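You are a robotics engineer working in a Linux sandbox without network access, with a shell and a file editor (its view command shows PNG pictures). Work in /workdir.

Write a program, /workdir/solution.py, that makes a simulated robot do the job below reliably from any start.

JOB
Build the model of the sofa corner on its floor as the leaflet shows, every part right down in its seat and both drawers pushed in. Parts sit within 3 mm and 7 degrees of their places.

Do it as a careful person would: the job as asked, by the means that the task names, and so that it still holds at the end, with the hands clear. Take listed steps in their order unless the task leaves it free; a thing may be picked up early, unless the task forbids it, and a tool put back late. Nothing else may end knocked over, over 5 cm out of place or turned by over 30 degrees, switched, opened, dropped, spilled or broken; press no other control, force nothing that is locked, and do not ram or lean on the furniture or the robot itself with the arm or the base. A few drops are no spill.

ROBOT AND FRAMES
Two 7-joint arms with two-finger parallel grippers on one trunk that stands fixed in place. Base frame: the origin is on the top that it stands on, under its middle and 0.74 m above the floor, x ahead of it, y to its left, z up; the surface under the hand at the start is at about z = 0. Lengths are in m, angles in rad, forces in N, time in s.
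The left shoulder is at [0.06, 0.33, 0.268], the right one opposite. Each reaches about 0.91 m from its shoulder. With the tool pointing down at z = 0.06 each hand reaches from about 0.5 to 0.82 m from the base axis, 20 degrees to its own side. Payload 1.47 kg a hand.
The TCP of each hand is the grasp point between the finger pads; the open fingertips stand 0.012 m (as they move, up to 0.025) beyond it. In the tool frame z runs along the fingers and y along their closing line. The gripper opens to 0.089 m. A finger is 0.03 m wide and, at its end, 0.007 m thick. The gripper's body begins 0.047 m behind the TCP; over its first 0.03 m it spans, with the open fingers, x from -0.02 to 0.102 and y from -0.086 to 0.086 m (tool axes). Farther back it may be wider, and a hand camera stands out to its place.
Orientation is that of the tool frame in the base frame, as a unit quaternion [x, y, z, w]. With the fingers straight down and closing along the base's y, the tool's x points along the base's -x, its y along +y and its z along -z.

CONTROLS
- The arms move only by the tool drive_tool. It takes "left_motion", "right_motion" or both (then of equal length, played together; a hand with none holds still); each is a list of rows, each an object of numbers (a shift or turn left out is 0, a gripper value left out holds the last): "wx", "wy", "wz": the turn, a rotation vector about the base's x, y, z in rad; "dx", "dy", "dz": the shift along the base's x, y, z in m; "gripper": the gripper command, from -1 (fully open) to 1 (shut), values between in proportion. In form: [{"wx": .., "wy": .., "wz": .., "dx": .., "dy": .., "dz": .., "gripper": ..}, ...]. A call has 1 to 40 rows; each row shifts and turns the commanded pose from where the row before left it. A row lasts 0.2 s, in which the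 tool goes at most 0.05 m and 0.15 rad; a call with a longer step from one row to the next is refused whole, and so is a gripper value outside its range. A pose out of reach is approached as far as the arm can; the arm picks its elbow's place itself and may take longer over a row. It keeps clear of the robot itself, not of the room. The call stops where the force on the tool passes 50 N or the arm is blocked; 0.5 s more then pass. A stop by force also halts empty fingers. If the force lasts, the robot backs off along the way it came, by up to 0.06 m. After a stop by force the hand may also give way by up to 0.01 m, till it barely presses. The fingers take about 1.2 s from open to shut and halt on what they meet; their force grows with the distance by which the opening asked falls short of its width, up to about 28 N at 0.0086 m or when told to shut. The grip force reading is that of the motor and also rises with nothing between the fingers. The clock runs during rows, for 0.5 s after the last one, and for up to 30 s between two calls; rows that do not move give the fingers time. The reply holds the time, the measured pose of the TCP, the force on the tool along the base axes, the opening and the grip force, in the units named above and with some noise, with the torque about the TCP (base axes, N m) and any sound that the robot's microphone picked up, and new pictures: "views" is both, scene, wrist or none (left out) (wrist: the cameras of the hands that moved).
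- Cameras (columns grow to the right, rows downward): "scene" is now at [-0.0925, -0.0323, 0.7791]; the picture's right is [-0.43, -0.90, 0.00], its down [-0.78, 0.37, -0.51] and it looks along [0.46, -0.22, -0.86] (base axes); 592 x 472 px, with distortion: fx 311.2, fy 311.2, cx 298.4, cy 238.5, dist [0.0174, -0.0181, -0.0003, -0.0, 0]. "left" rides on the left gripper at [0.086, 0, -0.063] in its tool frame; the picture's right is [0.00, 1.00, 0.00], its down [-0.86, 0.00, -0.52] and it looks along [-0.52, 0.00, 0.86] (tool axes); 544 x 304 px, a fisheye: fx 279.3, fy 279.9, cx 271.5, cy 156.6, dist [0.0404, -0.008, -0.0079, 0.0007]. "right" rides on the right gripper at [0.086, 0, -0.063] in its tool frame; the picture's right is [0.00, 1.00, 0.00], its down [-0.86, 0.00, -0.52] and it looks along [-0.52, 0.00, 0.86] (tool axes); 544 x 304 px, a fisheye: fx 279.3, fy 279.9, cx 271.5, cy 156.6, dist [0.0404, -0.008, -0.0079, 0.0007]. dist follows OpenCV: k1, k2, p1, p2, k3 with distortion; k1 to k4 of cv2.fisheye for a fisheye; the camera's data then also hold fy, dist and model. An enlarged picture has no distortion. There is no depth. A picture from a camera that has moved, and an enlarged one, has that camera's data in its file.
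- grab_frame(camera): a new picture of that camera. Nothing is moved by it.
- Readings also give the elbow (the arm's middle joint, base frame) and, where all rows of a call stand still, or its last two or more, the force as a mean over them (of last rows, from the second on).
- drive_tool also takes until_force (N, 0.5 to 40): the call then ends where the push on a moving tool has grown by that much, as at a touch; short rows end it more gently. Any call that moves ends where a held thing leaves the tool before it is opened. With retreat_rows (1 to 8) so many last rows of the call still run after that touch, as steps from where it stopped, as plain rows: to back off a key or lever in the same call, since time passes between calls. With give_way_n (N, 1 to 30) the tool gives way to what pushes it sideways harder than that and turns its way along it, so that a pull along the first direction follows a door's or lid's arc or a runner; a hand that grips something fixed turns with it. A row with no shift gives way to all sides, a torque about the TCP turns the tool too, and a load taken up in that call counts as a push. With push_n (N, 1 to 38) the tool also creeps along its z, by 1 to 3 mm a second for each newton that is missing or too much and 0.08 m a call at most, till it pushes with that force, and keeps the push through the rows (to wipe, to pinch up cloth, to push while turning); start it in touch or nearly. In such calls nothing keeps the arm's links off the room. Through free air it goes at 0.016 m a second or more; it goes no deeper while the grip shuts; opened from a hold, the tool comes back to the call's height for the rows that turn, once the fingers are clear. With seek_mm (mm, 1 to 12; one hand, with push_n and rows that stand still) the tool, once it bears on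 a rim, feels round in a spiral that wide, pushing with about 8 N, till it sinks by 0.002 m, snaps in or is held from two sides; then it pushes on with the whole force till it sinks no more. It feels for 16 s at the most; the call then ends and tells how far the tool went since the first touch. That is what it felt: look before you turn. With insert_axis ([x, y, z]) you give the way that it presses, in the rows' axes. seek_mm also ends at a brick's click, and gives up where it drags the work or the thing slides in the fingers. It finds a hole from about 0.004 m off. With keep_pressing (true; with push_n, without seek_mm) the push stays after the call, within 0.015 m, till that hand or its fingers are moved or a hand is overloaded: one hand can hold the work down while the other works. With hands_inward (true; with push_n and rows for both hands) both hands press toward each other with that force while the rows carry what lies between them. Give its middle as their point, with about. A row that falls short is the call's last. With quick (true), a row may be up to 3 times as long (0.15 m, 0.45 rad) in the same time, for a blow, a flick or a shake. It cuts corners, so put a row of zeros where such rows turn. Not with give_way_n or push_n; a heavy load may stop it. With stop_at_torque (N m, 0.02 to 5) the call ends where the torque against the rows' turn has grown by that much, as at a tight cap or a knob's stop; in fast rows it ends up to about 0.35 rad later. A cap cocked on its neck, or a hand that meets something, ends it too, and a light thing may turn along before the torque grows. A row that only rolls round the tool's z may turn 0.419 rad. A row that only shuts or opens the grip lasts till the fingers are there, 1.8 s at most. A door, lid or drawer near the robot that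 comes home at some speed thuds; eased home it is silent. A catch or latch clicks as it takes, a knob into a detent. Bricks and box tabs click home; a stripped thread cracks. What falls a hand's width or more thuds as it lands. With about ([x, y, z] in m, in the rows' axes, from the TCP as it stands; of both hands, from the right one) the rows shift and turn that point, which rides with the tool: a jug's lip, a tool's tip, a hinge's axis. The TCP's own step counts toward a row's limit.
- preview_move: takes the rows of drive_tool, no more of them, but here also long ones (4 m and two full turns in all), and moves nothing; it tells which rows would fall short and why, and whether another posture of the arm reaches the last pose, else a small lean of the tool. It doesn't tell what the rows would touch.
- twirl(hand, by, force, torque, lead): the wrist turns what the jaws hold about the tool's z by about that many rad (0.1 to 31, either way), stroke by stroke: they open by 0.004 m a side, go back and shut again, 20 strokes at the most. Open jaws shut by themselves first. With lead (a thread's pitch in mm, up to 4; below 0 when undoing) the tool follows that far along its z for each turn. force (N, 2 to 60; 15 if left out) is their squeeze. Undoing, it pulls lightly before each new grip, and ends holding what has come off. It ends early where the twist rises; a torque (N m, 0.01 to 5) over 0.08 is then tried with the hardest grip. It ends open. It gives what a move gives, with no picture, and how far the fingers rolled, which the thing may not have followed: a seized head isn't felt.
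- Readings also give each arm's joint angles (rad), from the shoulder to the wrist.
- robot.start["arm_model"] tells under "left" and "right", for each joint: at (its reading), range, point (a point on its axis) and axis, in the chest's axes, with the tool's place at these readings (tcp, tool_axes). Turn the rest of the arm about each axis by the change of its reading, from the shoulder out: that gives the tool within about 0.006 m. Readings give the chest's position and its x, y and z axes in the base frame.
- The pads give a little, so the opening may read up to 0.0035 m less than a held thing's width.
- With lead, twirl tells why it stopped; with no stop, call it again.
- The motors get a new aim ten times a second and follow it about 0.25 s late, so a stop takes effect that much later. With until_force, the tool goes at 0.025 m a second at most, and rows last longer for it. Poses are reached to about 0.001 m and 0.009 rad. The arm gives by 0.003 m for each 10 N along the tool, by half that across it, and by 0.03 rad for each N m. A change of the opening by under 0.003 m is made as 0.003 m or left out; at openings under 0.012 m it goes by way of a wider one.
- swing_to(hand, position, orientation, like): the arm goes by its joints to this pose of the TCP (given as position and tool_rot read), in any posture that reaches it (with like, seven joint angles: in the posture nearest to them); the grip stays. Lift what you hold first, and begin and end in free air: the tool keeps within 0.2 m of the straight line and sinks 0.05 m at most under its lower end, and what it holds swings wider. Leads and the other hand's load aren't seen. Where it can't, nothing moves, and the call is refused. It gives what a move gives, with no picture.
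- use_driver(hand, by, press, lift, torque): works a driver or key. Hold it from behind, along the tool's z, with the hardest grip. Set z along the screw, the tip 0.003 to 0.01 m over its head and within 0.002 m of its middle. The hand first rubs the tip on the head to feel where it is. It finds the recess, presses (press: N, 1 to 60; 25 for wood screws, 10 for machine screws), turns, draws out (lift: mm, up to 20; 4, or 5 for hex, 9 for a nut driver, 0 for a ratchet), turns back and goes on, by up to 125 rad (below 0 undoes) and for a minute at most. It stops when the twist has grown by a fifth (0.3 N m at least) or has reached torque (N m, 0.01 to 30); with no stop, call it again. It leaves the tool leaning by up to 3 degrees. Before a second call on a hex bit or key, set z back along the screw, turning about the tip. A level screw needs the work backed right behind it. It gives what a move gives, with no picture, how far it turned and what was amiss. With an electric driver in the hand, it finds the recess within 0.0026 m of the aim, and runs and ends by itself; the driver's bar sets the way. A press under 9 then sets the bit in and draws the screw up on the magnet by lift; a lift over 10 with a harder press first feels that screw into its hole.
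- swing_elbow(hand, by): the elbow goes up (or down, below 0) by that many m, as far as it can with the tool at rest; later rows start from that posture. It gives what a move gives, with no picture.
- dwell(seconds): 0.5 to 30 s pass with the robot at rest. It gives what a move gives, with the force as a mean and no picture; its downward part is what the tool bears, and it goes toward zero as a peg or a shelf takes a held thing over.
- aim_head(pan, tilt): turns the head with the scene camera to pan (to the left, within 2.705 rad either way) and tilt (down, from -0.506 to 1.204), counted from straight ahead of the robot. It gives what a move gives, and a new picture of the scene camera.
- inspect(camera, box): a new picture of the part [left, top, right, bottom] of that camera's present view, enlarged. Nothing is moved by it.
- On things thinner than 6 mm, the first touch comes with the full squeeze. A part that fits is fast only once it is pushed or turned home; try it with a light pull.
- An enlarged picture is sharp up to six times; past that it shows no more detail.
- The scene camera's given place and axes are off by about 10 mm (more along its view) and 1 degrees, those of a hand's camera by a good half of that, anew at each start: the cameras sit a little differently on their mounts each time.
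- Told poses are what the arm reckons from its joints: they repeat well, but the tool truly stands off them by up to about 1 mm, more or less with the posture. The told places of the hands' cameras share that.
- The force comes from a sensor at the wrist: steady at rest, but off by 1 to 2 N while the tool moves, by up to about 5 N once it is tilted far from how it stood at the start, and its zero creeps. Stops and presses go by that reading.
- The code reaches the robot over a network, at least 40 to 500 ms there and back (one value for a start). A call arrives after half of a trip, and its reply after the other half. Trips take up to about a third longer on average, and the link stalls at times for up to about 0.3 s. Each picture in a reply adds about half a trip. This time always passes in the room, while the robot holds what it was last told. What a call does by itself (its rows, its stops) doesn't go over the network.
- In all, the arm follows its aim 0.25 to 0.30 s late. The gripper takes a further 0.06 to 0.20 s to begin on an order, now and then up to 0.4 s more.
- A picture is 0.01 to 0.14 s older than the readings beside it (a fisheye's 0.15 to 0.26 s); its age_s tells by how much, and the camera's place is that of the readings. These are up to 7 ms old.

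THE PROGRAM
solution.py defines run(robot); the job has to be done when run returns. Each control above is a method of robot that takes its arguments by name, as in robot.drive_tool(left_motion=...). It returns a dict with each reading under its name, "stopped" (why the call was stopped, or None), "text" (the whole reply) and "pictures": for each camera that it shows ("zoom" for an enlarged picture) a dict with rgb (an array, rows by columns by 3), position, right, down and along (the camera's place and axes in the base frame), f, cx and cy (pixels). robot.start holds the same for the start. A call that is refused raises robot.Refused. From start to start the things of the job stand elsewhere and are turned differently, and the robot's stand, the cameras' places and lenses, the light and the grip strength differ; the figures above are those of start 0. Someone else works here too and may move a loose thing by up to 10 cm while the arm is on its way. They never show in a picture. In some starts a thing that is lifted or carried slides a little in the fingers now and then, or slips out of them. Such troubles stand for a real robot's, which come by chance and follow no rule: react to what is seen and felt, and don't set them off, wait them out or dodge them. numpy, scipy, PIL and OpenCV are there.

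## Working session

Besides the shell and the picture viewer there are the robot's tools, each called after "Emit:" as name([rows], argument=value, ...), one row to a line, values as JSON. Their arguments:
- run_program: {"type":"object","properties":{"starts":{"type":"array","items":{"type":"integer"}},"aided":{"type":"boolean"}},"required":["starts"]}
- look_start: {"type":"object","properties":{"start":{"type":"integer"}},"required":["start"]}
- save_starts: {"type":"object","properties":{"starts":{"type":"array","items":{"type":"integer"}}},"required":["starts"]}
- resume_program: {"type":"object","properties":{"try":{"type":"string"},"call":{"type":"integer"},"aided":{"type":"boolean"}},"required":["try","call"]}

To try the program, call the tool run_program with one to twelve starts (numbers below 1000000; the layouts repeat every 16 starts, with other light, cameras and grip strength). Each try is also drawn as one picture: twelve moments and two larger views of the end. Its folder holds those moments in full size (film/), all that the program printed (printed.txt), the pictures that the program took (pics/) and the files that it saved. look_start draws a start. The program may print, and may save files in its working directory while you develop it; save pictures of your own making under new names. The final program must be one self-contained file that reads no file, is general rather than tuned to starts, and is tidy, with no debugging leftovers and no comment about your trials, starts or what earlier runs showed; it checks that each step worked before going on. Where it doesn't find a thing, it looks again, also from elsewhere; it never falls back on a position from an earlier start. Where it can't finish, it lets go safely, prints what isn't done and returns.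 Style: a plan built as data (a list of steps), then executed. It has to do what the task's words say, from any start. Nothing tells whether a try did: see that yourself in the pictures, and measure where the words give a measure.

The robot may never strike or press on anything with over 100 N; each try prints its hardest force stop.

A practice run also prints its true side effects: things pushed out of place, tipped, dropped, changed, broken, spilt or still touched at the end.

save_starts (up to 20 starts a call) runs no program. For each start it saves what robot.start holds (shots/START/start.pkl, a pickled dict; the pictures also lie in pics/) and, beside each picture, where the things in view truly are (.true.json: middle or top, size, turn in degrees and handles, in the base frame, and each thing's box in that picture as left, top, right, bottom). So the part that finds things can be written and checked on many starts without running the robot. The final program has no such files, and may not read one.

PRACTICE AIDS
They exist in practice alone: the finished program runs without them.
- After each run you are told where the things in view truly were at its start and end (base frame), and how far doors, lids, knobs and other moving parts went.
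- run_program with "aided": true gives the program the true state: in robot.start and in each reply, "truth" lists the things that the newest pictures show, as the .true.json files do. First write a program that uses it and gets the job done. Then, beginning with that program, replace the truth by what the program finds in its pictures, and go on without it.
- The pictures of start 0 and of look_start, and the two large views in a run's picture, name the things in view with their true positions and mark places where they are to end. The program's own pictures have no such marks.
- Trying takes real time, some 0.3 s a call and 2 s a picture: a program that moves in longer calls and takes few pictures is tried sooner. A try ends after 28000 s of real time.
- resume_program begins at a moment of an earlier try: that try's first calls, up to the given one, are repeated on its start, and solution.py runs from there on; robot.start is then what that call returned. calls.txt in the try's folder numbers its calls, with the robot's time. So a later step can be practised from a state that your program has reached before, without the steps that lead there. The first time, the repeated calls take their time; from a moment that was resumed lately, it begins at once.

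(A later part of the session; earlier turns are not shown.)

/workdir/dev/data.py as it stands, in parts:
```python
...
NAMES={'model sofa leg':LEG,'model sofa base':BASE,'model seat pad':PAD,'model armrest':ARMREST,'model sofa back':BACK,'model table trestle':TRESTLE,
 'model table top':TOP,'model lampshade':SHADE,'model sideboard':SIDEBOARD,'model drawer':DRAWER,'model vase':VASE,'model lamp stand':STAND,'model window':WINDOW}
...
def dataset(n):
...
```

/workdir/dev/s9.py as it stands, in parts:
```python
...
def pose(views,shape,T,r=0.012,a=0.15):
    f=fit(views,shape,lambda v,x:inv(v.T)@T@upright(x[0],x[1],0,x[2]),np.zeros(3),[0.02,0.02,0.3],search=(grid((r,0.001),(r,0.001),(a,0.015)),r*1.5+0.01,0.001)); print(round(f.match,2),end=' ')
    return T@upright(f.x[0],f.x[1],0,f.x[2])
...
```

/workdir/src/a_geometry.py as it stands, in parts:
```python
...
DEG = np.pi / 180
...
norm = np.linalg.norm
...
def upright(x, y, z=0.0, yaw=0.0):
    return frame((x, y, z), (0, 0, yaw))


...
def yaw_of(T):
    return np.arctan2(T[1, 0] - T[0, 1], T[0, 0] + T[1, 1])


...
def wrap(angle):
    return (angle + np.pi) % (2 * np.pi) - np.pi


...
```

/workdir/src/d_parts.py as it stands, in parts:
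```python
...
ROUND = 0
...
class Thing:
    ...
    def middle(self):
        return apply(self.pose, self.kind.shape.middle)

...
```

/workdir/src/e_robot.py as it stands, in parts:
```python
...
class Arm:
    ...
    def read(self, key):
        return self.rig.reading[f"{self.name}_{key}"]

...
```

```bash
cd /workdir && cat src/e_robot.py src/f_sight.py src/fa_spot.py
```

```text
# ---------------------------------------------------------------------------
# The robot: arms, cameras and head
# ---------------------------------------------------------------------------

ROW_KEYS = ("dx", "dy", "dz", "wx", "wy", "wz")
CAMERA_PLACE = (0.086, 0.0, -0.063)
PARK_BEARING = 1.4
TRUNK = [capsule((0, 0, -0.05), (0, 0, 0.08), 0.052), block((-120, 66), (-26, 26), (40, 130), 5),
         capsule((0, 0, 0.1), (-0.135, 0, 0.6), 0.04)]


class Trouble(Exception):
    """Something went otherwise than planned."""


def step_between(a, b):
    return np.r_[b[:3, 3] - a[:3, 3], turn_of(b @ inv(a))]


def stepped(T, step):
    return frame(T[:3, 3] + step[:3], Rotation.from_rotvec(step[3:]).as_matrix() @ T[:3, :3])


def as_rows(frames):
    return [dict(zip(ROW_KEYS, map(float, step_between(a, b)))) for a, b in zip(frames, frames[1:])]


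def paced(frames, pace):
    """Frames along the same way, spaced so that no row is longer than pace."""
    steps = np.array([step_between(a, b) for a, b in zip(frames, frames[1:])])
    rows = np.maximum(norm(steps[:, :3], axis=1) / pace, norm(steps[:, 3:], axis=1) / 0.13)
    marks = np.r_[0, np.cumsum(rows + 1e-9)]
    places = np.interp(np.linspace(0, marks[-1], int(np.ceil(marks[-1])) + 1), marks, np.arange(len(marks)))
    index = np.minimum(places.astype(int), len(steps) - 1)
    return [stepped(frames[i], (place - i) * steps[i]) for i, place in zip(index, places)]


def box_around(view, pixel, width, height):
    """A box of pixels about this one that lies within the picture."""
    half = np.minimum(np.array([width, height]) / 2, view.size / 2)
    middle = np.clip(pixel, half, view.size - half)
    return [int(round(v)) for v in (*(middle - half), *(middle + half))]


class Arm:
    """One arm with its hand and camera. aim is the tool frame that it was last told."""

    def __init__(self, rig, name):
        start = rig.robot.start
        self.rig, self.name = rig, name
        self.chain = Chain(start["arm_model"][name], frame(start["chest position"], np.array(start["chest axes"]).T))
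        self.parking = self.chain.poised(np.sign(self.chain.foot[1]) * PARK_BEARING)
        self.parked = False
        self.aim = self.tool
        self.lens = View(start["pictures"][name])
        self.mount = frame(CAMERA_PLACE, (inv(self.tool) @ self.lens.told)[:3, :3])
        self.fix, self.table_tint = np.eye(4), None
        self.offsets = []

    def read(self, key):
        return self.rig.reading[f"{self.name}_{key}"]

    @property
    def tool(self):
        return frame(self.read("position"), Rotation.from_quat(self.read("tool_rot")).as_matrix())

    @property
    def q(self):
        return np.array(self.read("joint angles"))

    @property
    def gap(self):
        return self.read("finger_gap")

    @property
    def force(self):
        return np.array(self.read("ft_force"))

    def play(self, rows, **options):
        """Run rows; returns why they were stopped, if they were."""
        self.parked = False
        stopped = self.rig.call("drive_tool", **{f"{self.name}_motion": rows}, **options)["stopped"]
        for row in rows:
            self.aim = stepped(self.aim, np.array([row.get(key, 0.0) for key in ROW_KEYS]))
        lag = step_between(self.aim, self.tool)
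        astray = stopped or "push_n" in options or norm(lag[:3]) > 3 * MM or norm(lag[3:]) > 0.03
        self.aim = stepped(self.aim, lag * (1.0 if astray else 0.2))
        return stopped

    def drive(self, *stretches, pace=0.045, rest=1, grip=None, **options):
        """Go along stretches of tool frames, with a halt between them; returns why it stopped short, if it did."""
        rows, at = [], self.aim
        for stretch in stretches:
            frames = paced([at, *np.reshape(stretch, (-1, 4, 4))], pace)
            if np.abs(frames[-1] - at).max() > 1e-4:
                rows += [{}] * bool(rows) + as_rows(frames)
            at = frames[-1]
        rows += [{}] * max(rest, not rows)
        if grip is not None:
            rows[0] = {**rows[0], "gripper": float(np.clip(1 - 2 * grip / OPEN, -1, 1))}
        for first in range(0, len(rows), 40):
            stopped = self.play(rows[first:first + 40], **options)
            if stopped:
                return stopped
        return None

    def set_gap(self, gap):
        self.play([{"gripper": float(np.clip(1 - 2 * gap / OPEN, -1, 1))}])

    def can_follow(self, frames):
        """Whether the robot itself finds this way open."""
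        reply = self.rig.call("preview_move", **{f"{self.name}_motion": as_rows([self.aim, *frames])})
        return "fall short" not in reply["text"]

    def swing(self, posture, splits=2):
        """Go to a posture by the joints, in shorter swings where the robot finds no way for a long one."""
        T = self.chain.forward(posture)[0][0]
        self.parked = False
        try:
            stopped = self.rig.call("swing_to", hand=self.name, position=T[:3, 3].tolist(), like=posture.tolist(),
                                    orientation=Rotation.from_matrix(T[:3, :3]).as_quat().tolist())["stopped"]
        except self.rig.robot.Refused as refusal:
            if not splits:
                raise Trouble(f"the {self.name} arm can't swing: {refusal}")
            self.swing(self.chain.poised((self.q[0] + posture[0]) / 2 * self.chain.sense, (self.q[6] + posture[6]) / 2), splits - 1)
            return self.swing(posture, splits - 1)
        self.aim = self.tool
        if stopped:
            raise Trouble(f"the {self.name} arm was stopped: {stopped}")

    def camera(self, tool):
        return tool @ self.mount @ self.fix

    def picture(self, middle, radius):
        """An enlarged picture from the hand that takes in a ball about this point."""
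        local = apply(inv(self.camera(self.tool)), middle)
        width = np.clip(2 * self.lens.focal[0] * radius / norm(local), self.lens.size[0] / 6, self.lens.size[0] / 1.5)
        box = box_around(self.lens, self.lens.pixel(local), width, 40)
        picture = self.rig.call("inspect", camera=self.name, box=box)["pictures"]["zoom"]
        self.offsets.append(picture["position"] - apply(self.tool, CAMERA_PLACE))
        view = View({**picture, "position": picture["position"] - np.mean(self.offsets, 0)}, self.fix)
        view.tool = view.told @ inv(self.mount)
        view.cover = [(Shape([box_with_margin(r) for r in finger_ranges(self.gap)]), view.tool)]
        view.bounds[:, 1] = np.clip(view.centre[1] + view.focal[1] * np.array((-0.78, 0.68)), 0, view.size[1] - 1)
        return view

    def wide_picture(self):
        return self.picture(apply(self.camera(self.tool), (0, 0, 0.4)), 1.0)


def box_with_margin(ranges):
    x, y, z = np.array(ranges, float)
    return box(x + (-1, 1), y + (-0.3, 0.3), z + (-1, 0))


class Rig:
    """The robot and its newest readings."""

    def __init__(self, robot):
        self.robot, self.reading = robot, robot.start
        self.arms = [Arm(self, "left"), Arm(self, "right")]
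        self.head = View(robot.start["pictures"]["scene"])
        self.head_fix, self.table_tint = np.eye(4), None

    def call(self, control, **arguments):
        reply = getattr(self.robot, control)(**arguments)
        if "left_position" in reply:
            self.reading = reply
        return reply

    def other(self, arm):
        return self.arms[arm is self.arms[0]]

    def turn_head(self, pan, tilt):
        self.head = View(self.call("aim_head", pan=pan, tilt=tilt)["pictures"]["scene"], self.head_fix)
        return self.head

    def picture(self, middle, zoom):
        """An enlarged picture from the head."""
        box = box_around(self.head, self.head.project(middle), *self.head.size / zoom)
        return View(self.call("inspect", camera="scene", box=box)["pictures"]["zoom"], self.head_fix)


# ---------------------------------------------------------------------------
# Finding the floor, and setting the cameras right by it
# ---------------------------------------------------------------------------

FLOOR_TOP = FLOOR.shape.high[2]


def plan_view(view, image, low, high, z, cell):
    """The picture as seen from straight above, rows along x and columns along y; and where it is known."""
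    x, y = np.meshgrid(np.arange(low[0], high[0], cell), np.arange(low[1], high[1], cell), indexing="ij")
    local = apply(inv(view.T), np.stack([x, y, np.full_like(x, z)], -1))
    pixels = view.pixel(local)
    return sample(image, pixels), view.holds(pixels) & (local[..., 2] > 0)


def spot_floor(view, middle, reach, yaws):
    """The pose at which the pattern of the floor's dark holes fits the picture best."""
    cell, half = 3 * MM, 85
    low = np.array(middle[:2]) - reach - half * cell
    grey, known = plan_view(view, view.smooth.mean(2), low, 2 * np.array(middle[:2]) - low, FLOOR_TOP, cell)
    around = cv2.morphologyEx(grey, cv2.MORPH_CLOSE, np.ones((21, 21)))
    dark = (np.clip(1.3 - 1.5 * grey / (around + 1), 0, 0.8) * known).astype(np.float32)
    starts = FLOOR.shape.edges[:, 0]
    rings = np.split(starts, np.flatnonzero(norm(starts[1:] - FLOOR.shape.edges[:-1, 1], axis=1) > 0) + 1)
    best = (-np.inf, None)
    for yaw in yaws:
        pattern = np.zeros((2 * half + 1, 2 * half + 1), np.float32)
        for ring in rings:
            corners = apply(upright(0, 0, 0, yaw), ring)[:, 1::-1] / cell + half
            cv2.fillConvexPoly(pattern, np.round(corners * 8).astype(np.int32), 1.0, shift=3)
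        pattern = cv2.GaussianBlur(pattern, (0, 0), 1.0) - cv2.GaussianBlur(pattern, (0, 0), 5.0)
        _, score, _, (column, row) = cv2.minMaxLoc(cv2.matchTemplate(dark, pattern, cv2.TM_CCORR))
        if score > best[0]:
            best = score, upright(*(low + (np.array([row, column]) + half) * cell), 0, yaw)
    return best[1]


def fit_freely(view, shape, pose, slack, widths, cover=()):
    """Fit all six freedoms of a pose in one view; returns the pose and the fit."""
    found = fit([view], shape, lambda v, x: inv(v.T) @ pose @ twist(x), np.zeros(6), slack, cover=cover, widths=widths)
    return pose @ twist(found.x), found


def sight_floor(view, guess, reach, turn):
    """The floor's pose in a view of a camera that may still be off by a centimetre, and the fit."""
    pose = spot_floor(view, guess[:3, 3], reach, yaw_of(guess) + grid((turn, 2 * DEG))[:, 0])
    for widths in ((4, 3, 2, 1.5), (1.2, 0.8, 0.6, 0.5)):
        pose, found = fit_freely(view, FLOOR.shape, pose, [0.02] * 3 + [0.04] * 3, widths)
    return pose, found


def solve_fix(sightings, floor, slack):
    """From (told camera, floor in the camera's frame) pairs: the camera's fix, the floor, and the misfit of each."""
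    marks = np.array(rectangle(20, -20, 30, 240, 160)) * MM

    def misfits(x):
        true = apply(floor @ upright(x[6], x[7], 0, x[8]), marks)
        return np.array([apply(told @ twist(x[:6]) @ local, marks) - true for told, local in sightings])

    x = least_squares(lambda x: np.r_[misfits(x).ravel() / (0.3 * MM), x / slack], np.zeros(9), loss="soft_l1", x_scale=MM).x
    return twist(x[:6]), floor @ upright(x[6], x[7], 0, x[8]), norm(misfits(x), axis=2).mean(1)


def calibrate(views, floor):
    """A hand camera's fix from its views of the floor, the high ones first; also the floor and each view's misfit."""
    slack = np.array([0.01] * 3 + [0.015] * 3 + [0.03, 0.03, 0.05])
    fix, sightings = np.eye(4), {}
    for index in [*range(len(views))] * 2:
        view = views[index]
        view.T = view.told @ fix
        if len(sightings) < 3:
            pose, found = sight_floor(view, floor, 0.04, 4 * DEG)
        else:
            pose, found = fit_freely(view, FLOOR.shape, floor, [0.003] * 3 + [0.006] * 3, (1.5, 1.0, 0.7, 0.5, 0.4, 0.3))
        sightings.pop(index, None)
        if found.match > 0.8:
            sightings[index] = view.told, inv(view.T) @ pose
        if sightings:
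            fix, floor, misfits = solve_fix(list(sightings.values()), floor, slack)
    return fix, floor, misfits if sightings else []


# ---------------------------------------------------------------------------
# Finding the parts by their colours and outlines
# ---------------------------------------------------------------------------

COARSE = 2
KIT_REACH = 0.68      # what lies farther from the floor than this is more likely somebody else's
TINT_NOISE = np.array([0.03, 0.04, 0.25], np.float32)


def tints(colours):
    red, green, blue = np.moveaxis(np.log(colours + 8), -1, 0)
    return np.stack([red - green, green - blue, green], -1)


def table_tint(views, floor):
    """The table's colour in one camera, from round the floor."""
    points = apply(floor, grid((0.3, 0.01), (0.2, 0.01), (0, 1)) + FLOOR.shape.middle * (1, 1, 0))
    found = []
    for view in views:
        pixels = view.project(points)
        keep = view.holds(pixels) & ~view.covered(points + 1 * MM * UP, [(FLOOR.shape, floor)])
        found.append(sample(view.smooth, pixels)[0][keep])
    return np.median(tints(np.vstack(found)), 0)


class Tinted:
    """A view at half size, as the difference of its colours from the bare table nearby."""

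    def __init__(self, view, table):
        self.view, self.maps = view, {}
        tint = tints(view.smooth[::COARSE, ::COARSE]) - table.astype(np.float32)
        ground = 0
        for tolerance in (2.5, 1.2):
            bare = np.exp(-0.5 * (((tint - ground) / (tolerance * TINT_NOISE)) ** 2).sum(2, keepdims=True))
            ground = cv2.GaussianBlur(tint * bare, (0, 0), 10) / (cv2.GaussianBlur(bare, (0, 0), 10)[..., None] + 0.03)
        self.tint = (tint - ground * np.float32((1, 1, 0.5))) / TINT_NOISE

    def likeness(self, kind):
        """From 0 to 1, how much of each pixel has the colour of this kind."""
        for colour in set(kind.colours) - set(self.maps):
            aim = np.float32(colour) / TINT_NOISE
            share = np.clip(self.tint @ aim / (aim @ aim), 0, 1.6)
            stray = norm(self.tint - share[..., None] * aim, axis=2) / (1.5 + 0.2 * share * norm(aim))
            self.maps[colour] = np.minimum(share, 1) * np.exp(-0.5 * stray ** 2)
        return np.max([self.maps[colour] for colour in kind.colours], 0)

    def on_level(self, pixels, z):
        """Where the lines of sight through these pixels of the half-size picture cross a height."""
        view = self.view
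        rays = np.insert((np.atleast_2d(pixels) * COARSE - view.centre) / view.focal, 2, 1, 1) @ view.T[:3, :3].T
        return view.eye + rays * ((z - view.eye[2]) / np.minimum(rays[:, 2:], -0.05))

    def stencil(self, thing):
        """The thing's silhouette less a band round it, and the pixel of its corner."""
        outlines = [self.view.project(apply(thing.pose, s.corners)) / COARSE for s in thing.kind.shape.solids]
        corner = np.floor(np.vstack(outlines).min(0)).astype(int) - 4
        inside = np.zeros(np.clip(np.ceil(np.vstack(outlines).max(0)).astype(int) + 5 - corner, 1, 600)[::-1], np.uint8)
        for outline in outlines:
            cv2.fillConvexPoly(inside, cv2.convexHull(np.round((outline - corner) * 8).astype(np.int32)), 1, shift=3)
        band = cv2.dilate(inside, np.ones((7, 7))) - inside
        return np.float32(inside / max(inside.sum(), 1) - band / max(band.sum(), 1)), corner

    def slide(self, thing, likeness, reach):
        """Slide the thing over its support, by up to reach pixels, to where its colour fills it best."""
        stencil, corner = self.stencil(thing)
        size = np.array(stencil.shape[::-1]) + 2 * reach
        patch = cv2.warpAffine(likeness, np.c_[np.eye(2), reach - corner], tuple(size), flags=cv2.INTER_NEAREST)
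        _, score, _, place = cv2.minMaxLoc(cv2.matchTemplate(patch, stencil, cv2.TM_CCORR))
        pixel = self.view.project(thing.middle) / COARSE + place - reach
        return score, Thing(thing.kind, shifted(thing.pose, self.on_level(pixel, thing.middle[2])[0] - thing.middle))

    def patches(self, kind, z, cover):
        """Places at this height where the picture has a patch of the kind's colour."""
        likeness = self.likeness(kind)
        scale = self.view.focal[0] / COARSE / (1.3 * (self.view.eye[2] - z))
        size = max(1.0, 0.3 * scale * np.prod(kind.shape.high - kind.shape.low) ** (1 / 3))
        blob = cv2.GaussianBlur(likeness, (0, 0), size) - cv2.GaussianBlur(likeness, (0, 0), 2.5 * size)
        peaks = np.argwhere((blob > 0.12) & (blob == cv2.dilate(blob, np.ones((int(4 * size) | 1,) * 2))))[:, ::-1]
        points = self.on_level(peaks, z)
        return points[self.view.holds(peaks * COARSE, 4) & in_reach(points) & ~self.view.covered(points, cover)]

    def contrast(self, thing, cover):
        """How much more of its colour lies inside the thing's outline than outside; None if too little is in view."""
        if not self.view.holds(self.view.project(thing.middle)):
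            return None
        stencil, corner = self.stencil(thing)
        means = []
        for part, z, least in ((stencil > 0, thing.middle[2], 0.55), (stencil < 0, 1 * MM, 0.25)):
            pixels = np.argwhere(part)[::1 + part.sum() // 200, ::-1] + corner
            free = self.view.holds(pixels * COARSE) & ~self.view.covered(self.on_level(pixels, z), cover)
            if free.sum() <= least * len(free):
                return None
            means.append(self.likeness(thing.kind)[tuple(pixels[free].T[::-1])].mean())
        return means[0] - means[1]


def in_reach(points):
    return (points[..., 0] > -0.1) & (points[..., 0] < 0.75) & (np.abs(points[..., 1]) < 1.0)


def slid(pose, x):
    """The pose shifted over the table by x[0] and x[1], and turned on the spot by x[2]."""
    return frame(pose[:3, 3] + (x[0], x[1], 0), upright(0, 0, 0, x[2])[:3, :3] @ pose[:3, :3])


def spins_freely(thing):
    return thing.kind.turns == ROUND and abs(thing.pose[2, 2]) > 0.9


def refit(thing, views, cover, reach, turn, widths=(1.2, 0.7, 0.4, 0.3, 0.3)):
    """The thing where its edges fit these views, up to reach and turn from where it was thought to be; and the fit."""
    turn = 1e-6 if spins_freely(thing) else turn
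    cell = reach / 8
    steps = grid((reach, cell), (reach, cell), (turn, max(cell / thing.kind.shape.radius, turn / 8)))
    found = fit(views, thing.kind.shape, lambda v, x: inv(v.T) @ slid(thing.pose, x), np.zeros(3), [reach, reach, turn],
                cover=cover, search=(steps, 1.5 * reach + turn * thing.kind.shape.radius, 0.7 * cell), widths=widths)
    return Thing(thing.kind, slid(thing.pose, found.x)), found


def proposals(kind, tinted, supports, cover):
    """Things of this kind that would explain a patch of colour in one of the views, with their scores."""
    found = []
    for seen, support, rest in itertools.product(tinted, supports, kind.rests):
        model = Thing(kind, raised(rest, support))
        likeness = seen.likeness(kind)
        sweep = 0 if spins_freely(model) else 360 if kind.turns != 2 or rest is not kind.rests[0] else 180
        for point in seen.patches(kind, model.middle[2], cover):
            reach = int(0.5 * kind.shape.radius * seen.view.focal[0] / COARSE / norm(point - seen.view.eye)) + 3
            yaws = np.arange(0, sweep + 1, 10 if kind.shape.radius > 0.05 else 15) * DEG
            turned_ones = [Thing(kind, upright(0, 0, 0, yaw) @ model.pose) for yaw in yaws]
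            found.append(max((seen.slide(Thing(kind, shifted(t.pose, point - t.middle)), likeness, reach) for t in turned_ones),
                             key=lambda pair: pair[0]))
    return sorted((pair for pair in found if pair[0] > 0.25), key=lambda pair: -pair[0])


def alike(a, b, reach, turn):
    """Whether two things of one kind stand much the same."""
    if norm(a.middle - b.middle) > reach:
        return False
    agree = dot(a.pose[:3, :3].T, b.pose[:3, :3].T)
    return agree[2] > np.cos(turn) and (a.kind.turns == ROUND or np.abs(agree).min() > np.cos(turn))


def appraise(thing, tinted, cover, reach=10 * MM):
    """The thing fitted to the views that show it from different sides, and from 0 to 1 how well they bear it out."""
    showing, sides = [], []
    for seen in sorted(tinted, key=lambda t: norm(t.view.project(thing.middle) / t.view.size - 0.5)):
        side = unit(seen.view.eye - thing.middle)
        if len(showing) < 5 and all(side @ other < 0.995 for other in sides) and seen.contrast(thing, cover) is not None:
            showing.append(seen)
            sides.append(side)
    if not showing:
        return 0.0, thing
    views, widths = [seen.view for seen in showing], (2, 1.3, 1)
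    thing, found = refit(thing, views, cover, reach, 12 * DEG, widths)
    if thing.kind.turns == 1:
        about = upright(*thing.middle)
        twin = Thing(thing.kind, about @ upright(0, 0, 0, np.pi) @ inv(about) @ thing.pose)
        thing, found = max((thing, found), refit(twin, views, cover, 3 * MM, 2 * DEG, widths), key=lambda pair: pair[1].evidence)
    contrasts = [seen.contrast(thing, cover) or 0.0 for seen in showing]
    thing.info = ([round(float(c),2) for c in contrasts], round(float(found.match), 2)); thing.views=views
    return np.mean(np.clip([*contrasts, 0.2], 0, 0.6)) / 0.6 * found.match ** 2, thing


def discover(kind, count, tinted, room, supports=(0.0,)):
    """Add up to count things of this kind that the views show to the room."""
    cover, taken, tried, rated = room.cover(), room.blocks(), [], []
    for _, thing in proposals(kind, tinted, supports, cover):
        if len(tried) < 6 + 4 * count and not any(alike(thing, t, 7 * MM, 20 * DEG) for t in tried) \
                and clearance(thing.blocks, taken) > -8 * MM:
            tried.append(thing)
            merit, thing = appraise(thing, tinted, cover)
            remote = norm(thing.middle - room.floor.pose[:3, 3]) > KIT_REACH
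            rated.append((merit * (1.0 if thing.pose[2, 2] > 0.9 else 0.72) * (0.4 if remote else 1.0), thing))
    found = []
    LOG.append((kind, [r for r in rated if clearance(r[1].blocks, taken) > -3 * MM]))
    for merit, thing in sorted(rated, key=lambda pair: -pair[0]):
        if merit > 0.15 and len(found) < count and clearance(thing.blocks, room.blocks()) > -3 * MM:
            found.append(thing)
            room.things.append(thing)
    return found


def find_leaflet(view, floor):
    """The leaflet that leans behind the floor."""
    guesses = [Thing(LEAFLET, floor @ upright(x, y)) for x, y, _ in grid((0.2, 0.05), (0.05, 0.05), (0, 1)) + (0, 0.19, 0)]
    return max((refit(guess, [view], (), 0.032, 8 * DEG, (8, 5, 4)) for guess in guesses), key=lambda pair: pair[1].evidence)
```

```bash
cd /workdir && cat src/g_moves.py src/h_survey.py dev/x5.py dev/build.py dev/lib.py dev/data.py
```

```text
# ---------------------------------------------------------------------------
# What stands on the table, and the arms' ways through it
# ---------------------------------------------------------------------------

TABLE = block((-500, 1500), (-1500, 1500), (-100, 0))
UPWARD, ACROSS, DOWNWARD = slice(0, 7), slice(6, 31), slice(30, 37)


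def pointing_down(position, yaw, tilt=0.0):
    """A tool frame whose camera looks toward yaw; tilt raises its view."""
    return upright(*position, yaw) @ frame(turn=(0, -tilt, 0)) @ DOWN


def ways(foot, start, goal):
    """Paths from one tool frame to another, cheapest first: up, round the arm's foot at one height, and down."""
    along = np.r_[np.zeros(6), np.linspace(0, 1, 25), np.ones(6)]
    ends = np.array([start[:3, 3], goal[:3, 3]]) - foot
    bearing = np.interp(along, (0, 1), np.arctan2(ends[:, 1], ends[:, 0]))
    radius = np.interp(along, (0, 1), norm(ends[:, :2], axis=1))
    short = yaw_of(goal @ inv(start))
    options = []
    for turn in (short, short - np.copysign(2 * np.pi, short)):
        rest = turn_of(upright(0, 0, 0, -turn) @ goal @ inv(start))
        turns = Rotation.from_rotvec(np.outer(along, turn * UP)) * Rotation.from_rotvec(np.outer(along, rest))
        path = np.tile(np.eye(4), (len(along), 1, 1))
        path[:, :3, :3] = turns.as_matrix() @ start[:3, :3]
        for rise, bulge in itertools.product((0, 0.025, 0.05, 0.09, 0.14, 0.21), (0, 0.08, -0.08)):
            level = ends[:, 2].max() + rise
            r = radius + bulge * np.sqrt(np.abs(np.sin(np.pi * along)))
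            z = np.interp(np.arange(len(along)), (0, 6, 30, 36), (ends[0, 2], level, level, ends[1, 2]))
            path[:, :3, 3] = foot + np.c_[r * np.cos(bearing), r * np.sin(bearing), z]
            options.append((rise + 0.6 * abs(bulge) + 0.04 * abs(turn), path.copy()))
    return np.array([path for _, path in sorted(options, key=lambda option: option[0])])


class Room:
    """The things known to be on the table, and the blocks of what is only to be kept clear of."""

    def __init__(self, rig):
        self.things, self.fixtures = [], [TABLE, *TRUNK]
        self.fixtures += [capsule(arm.chain.foot, arm.chain.points[0], 0.058) for arm in rig.arms]

    def of(self, kind):
        return [thing for thing in self.things if thing.kind is kind]

    @property
    def floor(self):
        return self.of(FLOOR)[0]

    def blocks(self, without=()):
        return [*self.fixtures, *(b for t in self.things if t not in without for b in t.blocks)]

    def cover(self, without=()):
        return [(t.kind.shape, t.pose) for t in self.things if t not in without]


class Mover:
    """Plans and makes the arms' moves. One arm works while the other is parked."""

    def __init__(self, rig, room):
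        self.rig, self.room = rig, room

    def obstacles(self, arm, without=()):
        other = self.rig.other(arm)
        parked = np.vstack([other.chain.links(other.parking)[0],
                            carried(other.chain.forward(other.parking)[0][0], hand_blocks(OPEN))])
        parked[:, 4, 0] += 0.03
        column = capsule(arm.chain.foot + 0.07 * UP, arm.chain.points[0], 0.07)
        return [*self.room.blocks(without), *parked, column]

    def arm_room(self, arm, q, obstacles):
        """The least of the links' clearance and of the joints' leeway (0.1 rad counting as 0.01 m)."""
        flat = q.reshape(-1, 7)
        links = clearance(arm.chain.links(flat)[:, 4:], obstacles) - 0.004
        return np.minimum(links, 0.1 * (arm.chain.leeway(flat) - 0.03)).reshape(q.shape[:-1])

    def routes(self, arm, start, q, goal, gap=OPEN, load=None):
        """The open paths to a tool frame with their last postures. load is a thing and its pose in the tool frame."""
        obstacles = self.obstacles(arm, load[:1] if load else ())
        paths = ways(arm.chain.foot, start, goal)
        need = np.full(paths.shape[1], 1 * MM)
        need[ACROSS] = 12 * MM
        room = clearance(carried(paths, hand_blocks(gap)), obstacles) - need
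        room[:, :6] -= np.minimum(room[:, :1] - 1 * MM, 0)
        if load:
            cargo = carried(paths[:, 6:] @ load[1], load[0].kind.bulk)
            room[:, 6:] = np.minimum(room[:, 6:], clearance(cargo, obstacles) - need[6:])
        paths = paths[room.min(1) >= 0]
        if not len(paths):
            return []
        postures, miss = arm.chain.follow(paths, q)
        room = self.arm_room(arm, postures, obstacles)
        good = (miss < 1 * MM) & (room[:, -1] >= 0) & (room.min(1) >= np.minimum(room[:, 0] - 2 * MM, 0))
        return list(zip(paths[good], postures[good, -1]))

    def go(self, arm, goal, load=None):
        """Bring the tool to a frame; False if there is no way."""
        self.park(self.rig.other(arm))
        gap = arm.gap if load else OPEN
        for path, _ in self.routes(arm, arm.aim, arm.q, goal, gap, load)[:6]:
            if arm.can_follow(path[1:]):
                stopped = arm.drive(path[UPWARD], path[ACROSS], path[DOWNWARD], rest=2, pace=0.03 if load else 0.045,
                                    grip=None if load else OPEN)
                if stopped:
                    raise Trouble(f"the {arm.name} arm was stopped: {stopped}")
                return True
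        return False

    def rise(self, arm):
        """Bring the empty hand up to where it can swing."""
        high = arm.chain.forward(arm.chain.above(arm.aim))[0][0]
        climb = high[2, 3] - arm.aim[2, 3]
        if climb < 0.02:
            return
        if norm((arm.aim[:3, 3] - arm.chain.foot)[:2]) > 0.3 and arm.can_follow([raised(arm.aim, climb)]):
            arm.drive(raised(arm.aim, climb), rest=0)
        elif not self.go(arm, high):
            arm.drive(raised(shifted(arm.aim, -0.06 * arm.aim[:3, 2]), 0.08), rest=0)

    def visit(self, arm, goal):
        """Bring the empty hand to a tool frame from a fresh posture above it; False if there is no way."""
        above = arm.chain.above(goal)
        if not self.routes(arm, arm.chain.forward(above)[0][0], above, goal):
            return False
        self.park(self.rig.other(arm))
        self.rise(arm)
        arm.swing(above)
        return self.go(arm, goal)

    def park(self, arm):
        if not arm.parked:
            self.rise(arm)
            arm.swing(arm.parking)
            arm.parked = True

    def park_both(self):
        """Park first the arm that has less far to go."""
        for arm in sorted(self.rig.arms, key=lambda a: abs(a.q[0] - a.parking[0])):
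            self.park(arm)

    @property
    def working_arms(self):
        return [arm for arm in self.rig.arms if arm.table_tint is not None]


# ---------------------------------------------------------------------------
# Looking round the table
# ---------------------------------------------------------------------------

STOCK = {WINDOW: 1, BASE: 1, BACK: 1, SIDEBOARD: 1, LEG_RACK: 1, TOP: 1, PAD: 2, ARMREST: 2, DRAWER: 2,
         STAND: 1, VASE: 1, SHADE: 1, TRESTLE: 2, LEG: 4}
HEAD_TILT = 1.04
UNKNOWN_HEIGHT = 160    # mm: how tall things are taken to be until they are known
CALIBRATION_VIEWS = ((0.22, -2.4), (0.23, -0.3), (0.22, 1.8), (0.13, 0.8), (0.13, -1.3), (0.12, -2.6))   # height, yaw


class Surveyor:
    """Finds out what stands where."""

    def __init__(self, rig, room, mover):
        self.rig, self.room, self.mover = rig, room, mover

    def find_floor(self):
        """Find the floor and the leaflet behind it with the head camera."""
        self.mover.park_both()
        for pan in (0.0, -0.5, 0.5):
            view = self.rig.turn_head(pan, HEAD_TILT)
            guess = spot_floor(view, (0.35, 0), np.array([0.25, 0.55]), np.arange(0, 360, 3) * DEG)
            pose, found = sight_floor(self.rig.picture(apply(guess, FLOOR.shape.middle), 2.5), guess, 0.02, 4 * DEG)
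            if found.match > 0.7:
                self.room.things.append(Thing(FLOOR, upright(*guess[:2, 3], 0, yaw_of(pose))))
                self.room.things.append(find_leaflet(view, self.room.floor.pose)[0])
                return
        raise Trouble("the model's floor is not to be seen")

    def calibrate_hands(self):
        """Set both hand cameras right by views of the floor from several sides."""
        floor, height = self.room.floor, (0, UNKNOWN_HEIGHT)
        (left, front, _), (right, rear, _) = FLOOR.shape.low / MM, FLOOR.shape.high / MM
        unknown = list(carried(floor.pose, [block((-900, left), (-400, 400), height), block((right, 900), (-400, 400), height),
                                            block((left, right), (rear, 400), height), block((left, right), (-400, front), height)]))
        self.room.fixtures += unknown
        for arm in sorted(self.rig.arms, key=lambda a: -norm(a.chain.foot - floor.middle)):
            side, views = np.sign(arm.chain.foot[1]), []
            for z, yaw in CALIBRATION_VIEWS:
                for x, more in ((0, 0), (-50, 0), (-100, 0), (-100, 0.05), (-150, 0.05)):
                    place = apply(floor.pose, np.array((side * x, -10, 0)) * MM) + (z + more) * UP
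                    if self.mover.visit(arm, pointing_down(place, side * yaw)):
                        views.append(arm.wide_picture())
                        break
            fix, pose, misfits = calibrate(views, floor.pose)
            print(arm.name, len(views), np.round(np.array(misfits) * 1e3, 2))
            if len(misfits) < 3 or np.median(misfits) > 1 * MM:
                print(f"The {arm.name} hand's camera could not be set right; that hand stays idle.")
                continue
            arm.fix, floor.pose, arm.table_tint = fix, pose, table_tint(views, pose)
        del self.room.fixtures[-len(unknown):]

    def calibrate_head(self):
        self.mover.park_both()
        floor, views, sightings = self.room.floor, [], []
        for pan in (0.4, 0.0, -0.4):
            self.rig.turn_head(pan + np.arctan2(floor.middle[1], floor.middle[0] + 0.1), HEAD_TILT)
            views.append(self.rig.picture(floor.middle, 3))
            pose, found = sight_floor(views[-1], floor.pose, 0.04, 4 * DEG)
            if found.match > 0.7:
                sightings.append((views[-1].told, inv(views[-1].T) @ pose))
        if sightings:
            self.rig.head_fix = solve_fix(sightings, floor.pose, np.array([0.01] * 3 + [0.015] * 3 + [1e-5] * 3))[0]
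        self.rig.table_tint = table_tint(views, floor.pose)

    def robot_cover(self, looking=None):
        """The robot's own links, as they hide the table from the head or from this arm's hand."""
        blocks = list(TRUNK)
        for arm in self.rig.arms:
            links, hand = arm.chain.links(arm.q)[0], carried(arm.tool, hand_blocks(arm.gap))
            blocks += [*links[:4], hand[6]] if arm is looking else [*links, *hand]
        return as_cover(blocks)

    def head_views(self, places):
        self.mover.park_both()
        found, cover = [], self.robot_cover()
        for place in places:
            if not self.rig.head.holds(self.rig.head.project(np.array(place)), 110) or not found:
                self.rig.turn_head(float(np.arctan2(place[1], place[0] + 0.1)), HEAD_TILT)
            view = self.rig.picture(np.array(place), 3)
            view.cover = cover
            found.append(Tinted(view, self.rig.table_tint))
        return found

    def hand_view(self, arm):
        view = arm.wide_picture()
        view.cover += self.robot_cover(arm)
        return Tinted(view, arm.table_tint)

    def views_all_round(self, offset=0.0):
        """Views of the whole table from the head and from both hands; offset shifts the hands' viewpoints."""
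        middle = self.room.floor.middle
        found = self.head_views([(x, middle[1] + y, 0) for y in (0.45, 0.15, -0.15, -0.45) for x in (0.18, 0.48)])
        for arm in self.mover.working_arms:
            for count, bearing in enumerate(np.arange(-1.4, 1.41, 0.35) + offset):
                above = arm.chain.forward(arm.chain.poised(bearing))[0][0][:3, 3]
                if abs(above[1] - middle[1]) < KIT_REACH + 0.05 and above[1] * np.sign(arm.chain.foot[1]) > -0.1:
                    inward = pointing_down(above, bearing + np.pi + 0.35 * (-1) ** count, -0.1)
                    outward = pointing_down(above, bearing, -0.2)
                    for tool in (inward, outward)[:2 - count % 2]:
                        if self.mover.visit(arm, tool):
                            found.append(self.hand_view(arm))
        return found

    def missing(self):
        return {kind: count - len(self.room.of(kind)) for kind, count in STOCK.items() if count > len(self.room.of(kind))}

    def take_stock(self):
        """Find all parts of the kit, looking again from elsewhere for those not seen at first."""
        tinted = []
        for offset in (0.0, 0.17):
            if self.missing():
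                tinted += self.views_all_round(offset)
            for kind, count in self.missing().items():
                for thing in discover(kind, count, tinted, self.room):
                    if kind is WINDOW:
                        self.room.things.append(Thing(WINDOW_RACK, thing.pose @ inv(WINDOW.rests[0])))
        return tinted
import pickle,time
LOG=[]
def run(robot):
    t0=time.time()
    rig=Rig(robot); room=Room(rig); mv=Mover(rig,room); sv=Surveyor(rig,room,mv)
    sv.find_floor(); sv.calibrate_hands(); sv.calibrate_head()
    T=sv.take_stock()
    print('missing',{k.name:c for k,c in sv.missing().items()},len(T),'views',round(time.time()-t0),'s')
    pickle.dump(dict(room=[(t.kind.name,t.pose) for t in room.things],tint=[rig.table_tint]+[a.table_tint for a in rig.arms],
      views=[dict({n:x for n,x in t.view.__dict__.items() if n not in('cover','_smooth')},cover=[([s.corners for s in sh.solids],P) for sh,P in t.view.cover]) for t in T]),open('survey2.pkl','wb'))
# usage: build.py [extra files...]  -> solution.py = src/*.py + extras
import sys,glob
txt=''.join(open(f).read() for f in sorted(glob.glob('/workdir/src/*.py')))
for f in sys.argv[1:]: txt+='\n\n'+open(f).read()
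open('/workdir/solution.py','w').write(txt); print(len(txt.splitlines()),'lines')
import glob,pickle,json,sys,time
for _f in sorted(glob.glob('/workdir/src/*.py')): exec(compile(open(_f).read(),_f,'exec'))
np.set_printoptions(precision=2,suppress=True,linewidth=170)
def overlay(view,items,scale=1,img=None,crop=None):
    im=(view.rgb[...,::-1] if img is None else img).copy()
    if scale!=1: im=cv2.resize(im,None,fx=scale,fy=scale,interpolation=cv2.INTER_CUBIC)
    for shape,T in items:
        e=Edges(view,shape,inv(view.T)@T,0.001)
        for p,k in zip(e.pixels,e.kind):
            q=np.round((p+0.5)*scale-0.5).astype(int); cv2.circle(im,tuple(map(int,q)),1 if scale>1 else 0,[(0,0,255),(255,0,0),(0,255,0)][k],-1)
    if crop is not None:
        px=(view.project(apply(items[0][1],items[0][0].corners))*scale); lo=np.maximum(px.min(0)-crop,0).astype(int); hi=(px.max(0)+crop).astype(int)
        im=im[lo[1]:hi[1],lo[0]:hi[0]]
    return im
def sheet(ims,cols,out='pics/m.png',cell=None,rot=True,labels=None):
    ims=[np.ascontiguousarray(i[::-1,::-1] if rot else i) for i in ims]
    if cell: ims=[cv2.resize(i,None,fx=cell/max(i.shape[:2]),fy=cell/max(i.shape[:2]),interpolation=cv2.INTER_AREA if cell<max(i.shape[:2]) else cv2.INTER_CUBIC) for i in ims]
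    H=max(i.shape[0] for i in ims); W=max(i.shape[1] for i in ims); M=np.zeros((-(-len(ims)//cols)*H,cols*W,3),np.uint8)
    for k,i in enumerate(ims):
        if labels: cv2.putText(i,str(labels[k]),(3,14),0,0.45,(0,0,255),1)
        M[k//cols*H:k//cols*H+i.shape[0],k%cols*W:k%cols*W+i.shape[1]]=i
    cv2.imwrite(out,M)
exec(open('/workdir/dev/lib.py').read())
def mkview(d):
    v=View.__new__(View); v.__dict__.update(d); v._smooth=None; v.cover=[]
    if 'tool' in d: v.cover=[(Shape([box_with_margin(r) for r in finger_ranges(OPEN)]),v.tool)]
    return v
def survey(n):
    f=sorted(glob.glob(f'/workdir/runs/*_start{n}/survey.pkl'))[-1]; o=pickle.load(open(f,'rb'))
    for k in('scene','hand','cal'): o[k]=[mkview(d) for d in o[k]]
    return o
NAMES={'model sofa leg':LEG,'model sofa base':BASE,'model seat pad':PAD,'model armrest':ARMREST,'model sofa back':BACK,'model table trestle':TRESTLE,
 'model table top':TOP,'model lampshade':SHADE,'model sideboard':SIDEBOARD,'model drawer':DRAWER,'model vase':VASE,'model lamp stand':STAND,'model window':WINDOW}
LAYOUTS=[n for n in range(16) if n!=9]
def dataset(n):
    o=pickle.load(open(f'/workdir/dev/set/{n}.pkl','rb'))
    for k in('scene','hand','cal'): o[k]=[mkview(d) for d in o[k]]
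    ts=list(o['truth'].values())
    for f in glob.glob(f'/workdir/shots/{n}/pics/*.true.json'): ts+=json.load(open(f))['things']
    things=[];o['other']=[]
    for t in ts:
        if t['name'] not in NAMES: o['other'].append(t); continue
        k=NAMES[t['name']]
        if any(x.kind is k and norm(x.pose[:2,3]-t['centre'][:2])<0.008 for x in things): continue
        th=Thing(k,upright(*t['centre'][:2],max(0,t['foot_top_z'][0]),t['yaw']*DEG)); th.tilt=t['tilt']; things.append(th)
    o['things']=things
    return o
```

```bash
cd /workdir && ls runs/017_start5 runs/017_start5/pics | head -40 && cat runs/017_start5/printed.txt && ls shots/5 shots/5/pics && python -c "
import json
d=json.load(open('shots/5/pics/000_scene.true.json')); print(d.keys()); print(d['things'][0])"
```

```text
runs/017_start5:
calls.txt
film
film.png
pics
printed.txt
solution.py
survey2.pkl

runs/017_start5/pics:
000_left.json
000_left.png
000_right.json
000_right.png
000_scene.json
000_scene.png
006_scene.json
006_scene.png
007_zoom.json
007_zoom.png
012_zoom.json
012_zoom.png
019_zoom.json
019_zoom.png
026_zoom.json
026_zoom.png
033_zoom.json
033_zoom.png
041_zoom.json
041_zoom.png
049_zoom.json
049_zoom.png
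058_zoom.json
058_zoom.png
065_zoom.json
065_zoom.png
073_zoom.json
073_zoom.png
081_zoom.json
081_zoom.png
left 6 [0.48 0.31 0.33 0.23 0.31 0.4 ]
right 6 [0.29 0.16 0.24 0.17 0.15 0.17]
missing {} 20 views 141 s
shots/5:
pics
start.pkl

shots/5/pics:
000_left.json
000_left.png
000_left.true.json
000_right.json
000_right.png
000_right.true.json
000_scene.json
000_scene.png
000_scene.true.json
dict_keys(['time_s', 'things'])
{'name': 'model sofa leg', 'centre': [0.227, 0.218, 0.02], 'size': [0.013, 0.013, 0.039], 'yaw': -65.0, 'tilt': 0, 'foot_top_z': [0.0, 0.039], 'box': [148, 319, 157, 326]}
```

```bash
cd /workdir && cat > dev/chk.py <<'E'
# compare survey2.pkl rooms with truth
exec(open('/workdir/dev/data.py').read())
KINDS={k.name:k for k in list(globals().values()) if isinstance(k,Kind)}
def latest(n,name='survey2.pkl'): return sorted(glob.glob(f'/workdir/runs/*_start{n}/{name}'))[-1]
def truth(n):
    if n!=9: return dataset(n)['things']
    things=[]
    for f in glob.glob(f'/workdir/shots/{n}/pics/*.true.json'):
        for t in json.load(open(f))['things']:
            if t['name'] in NAMES and not any(x.kind is NAMES[t['name']] and norm(x.pose[:2,3]-t['centre'][:2])<0.008 for x in things):
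                th=Thing(NAMES[t['name']],upright(*t['centre'][:2],max(0,t['foot_top_z'][0]),t['yaw']*DEG)); th.tilt=t['tilt']; things.append(th)
    return things
def compare(n,things):
    T=truth(n); bad=[]; errs=[]
    for t in T:
        c=[x for x in things if x.kind is t.kind]
        if not c: bad.append(f'{t.kind.name} missing'); continue
        x=min(c,key=lambda x:norm(x.middle[:2]-t.pose[:2,3])); d=norm(x.middle[:2]-t.pose[:2,3])*1e3
        dy=0 if t.kind.turns==ROUND else wrap((yaw_of(x.pose)-yaw_of(t.pose))*t.kind.turns)/t.kind.turns/DEG
        errs.append(d)
        if d>3 or abs(dy)>4 or (x.pose[2,2]<0.9)!=(t.tilt>20): bad.append(f'{t.kind.name} d{d:.1f} yaw{dy:.0f} up{x.pose[2,2]:.1f} tilt{t.tilt}')
    odd=[f'{x.kind.name} lying {x.middle[:2].round(2)}' for x in things if x.pose[2,2]<0.9]
    print(n,len(things),'truth',len(T),'med %.1f'%np.median(errs),bad,odd)
if __name__=='__main__':
    for n in map(int,sys.argv[1:]):
        o=pickle.load(open(latest(n),'rb')); compare(n,[Thing(KINDS[k],P) for k,P in o['room']])
E
python dev/chk.py 5 9
```

```text
5 24 truth 17 med 1.6 ['leg d5.6 yaw0 up1.0 tilt0', 'leg d5.9 yaw0 up1.0 tilt0', 'trestle d3.1 yaw7 up1.0 tilt0', 'trestle d3.8 yaw-0 up1.0 tilt0'] []
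9 24 truth 16 med 1.2 [] []
```

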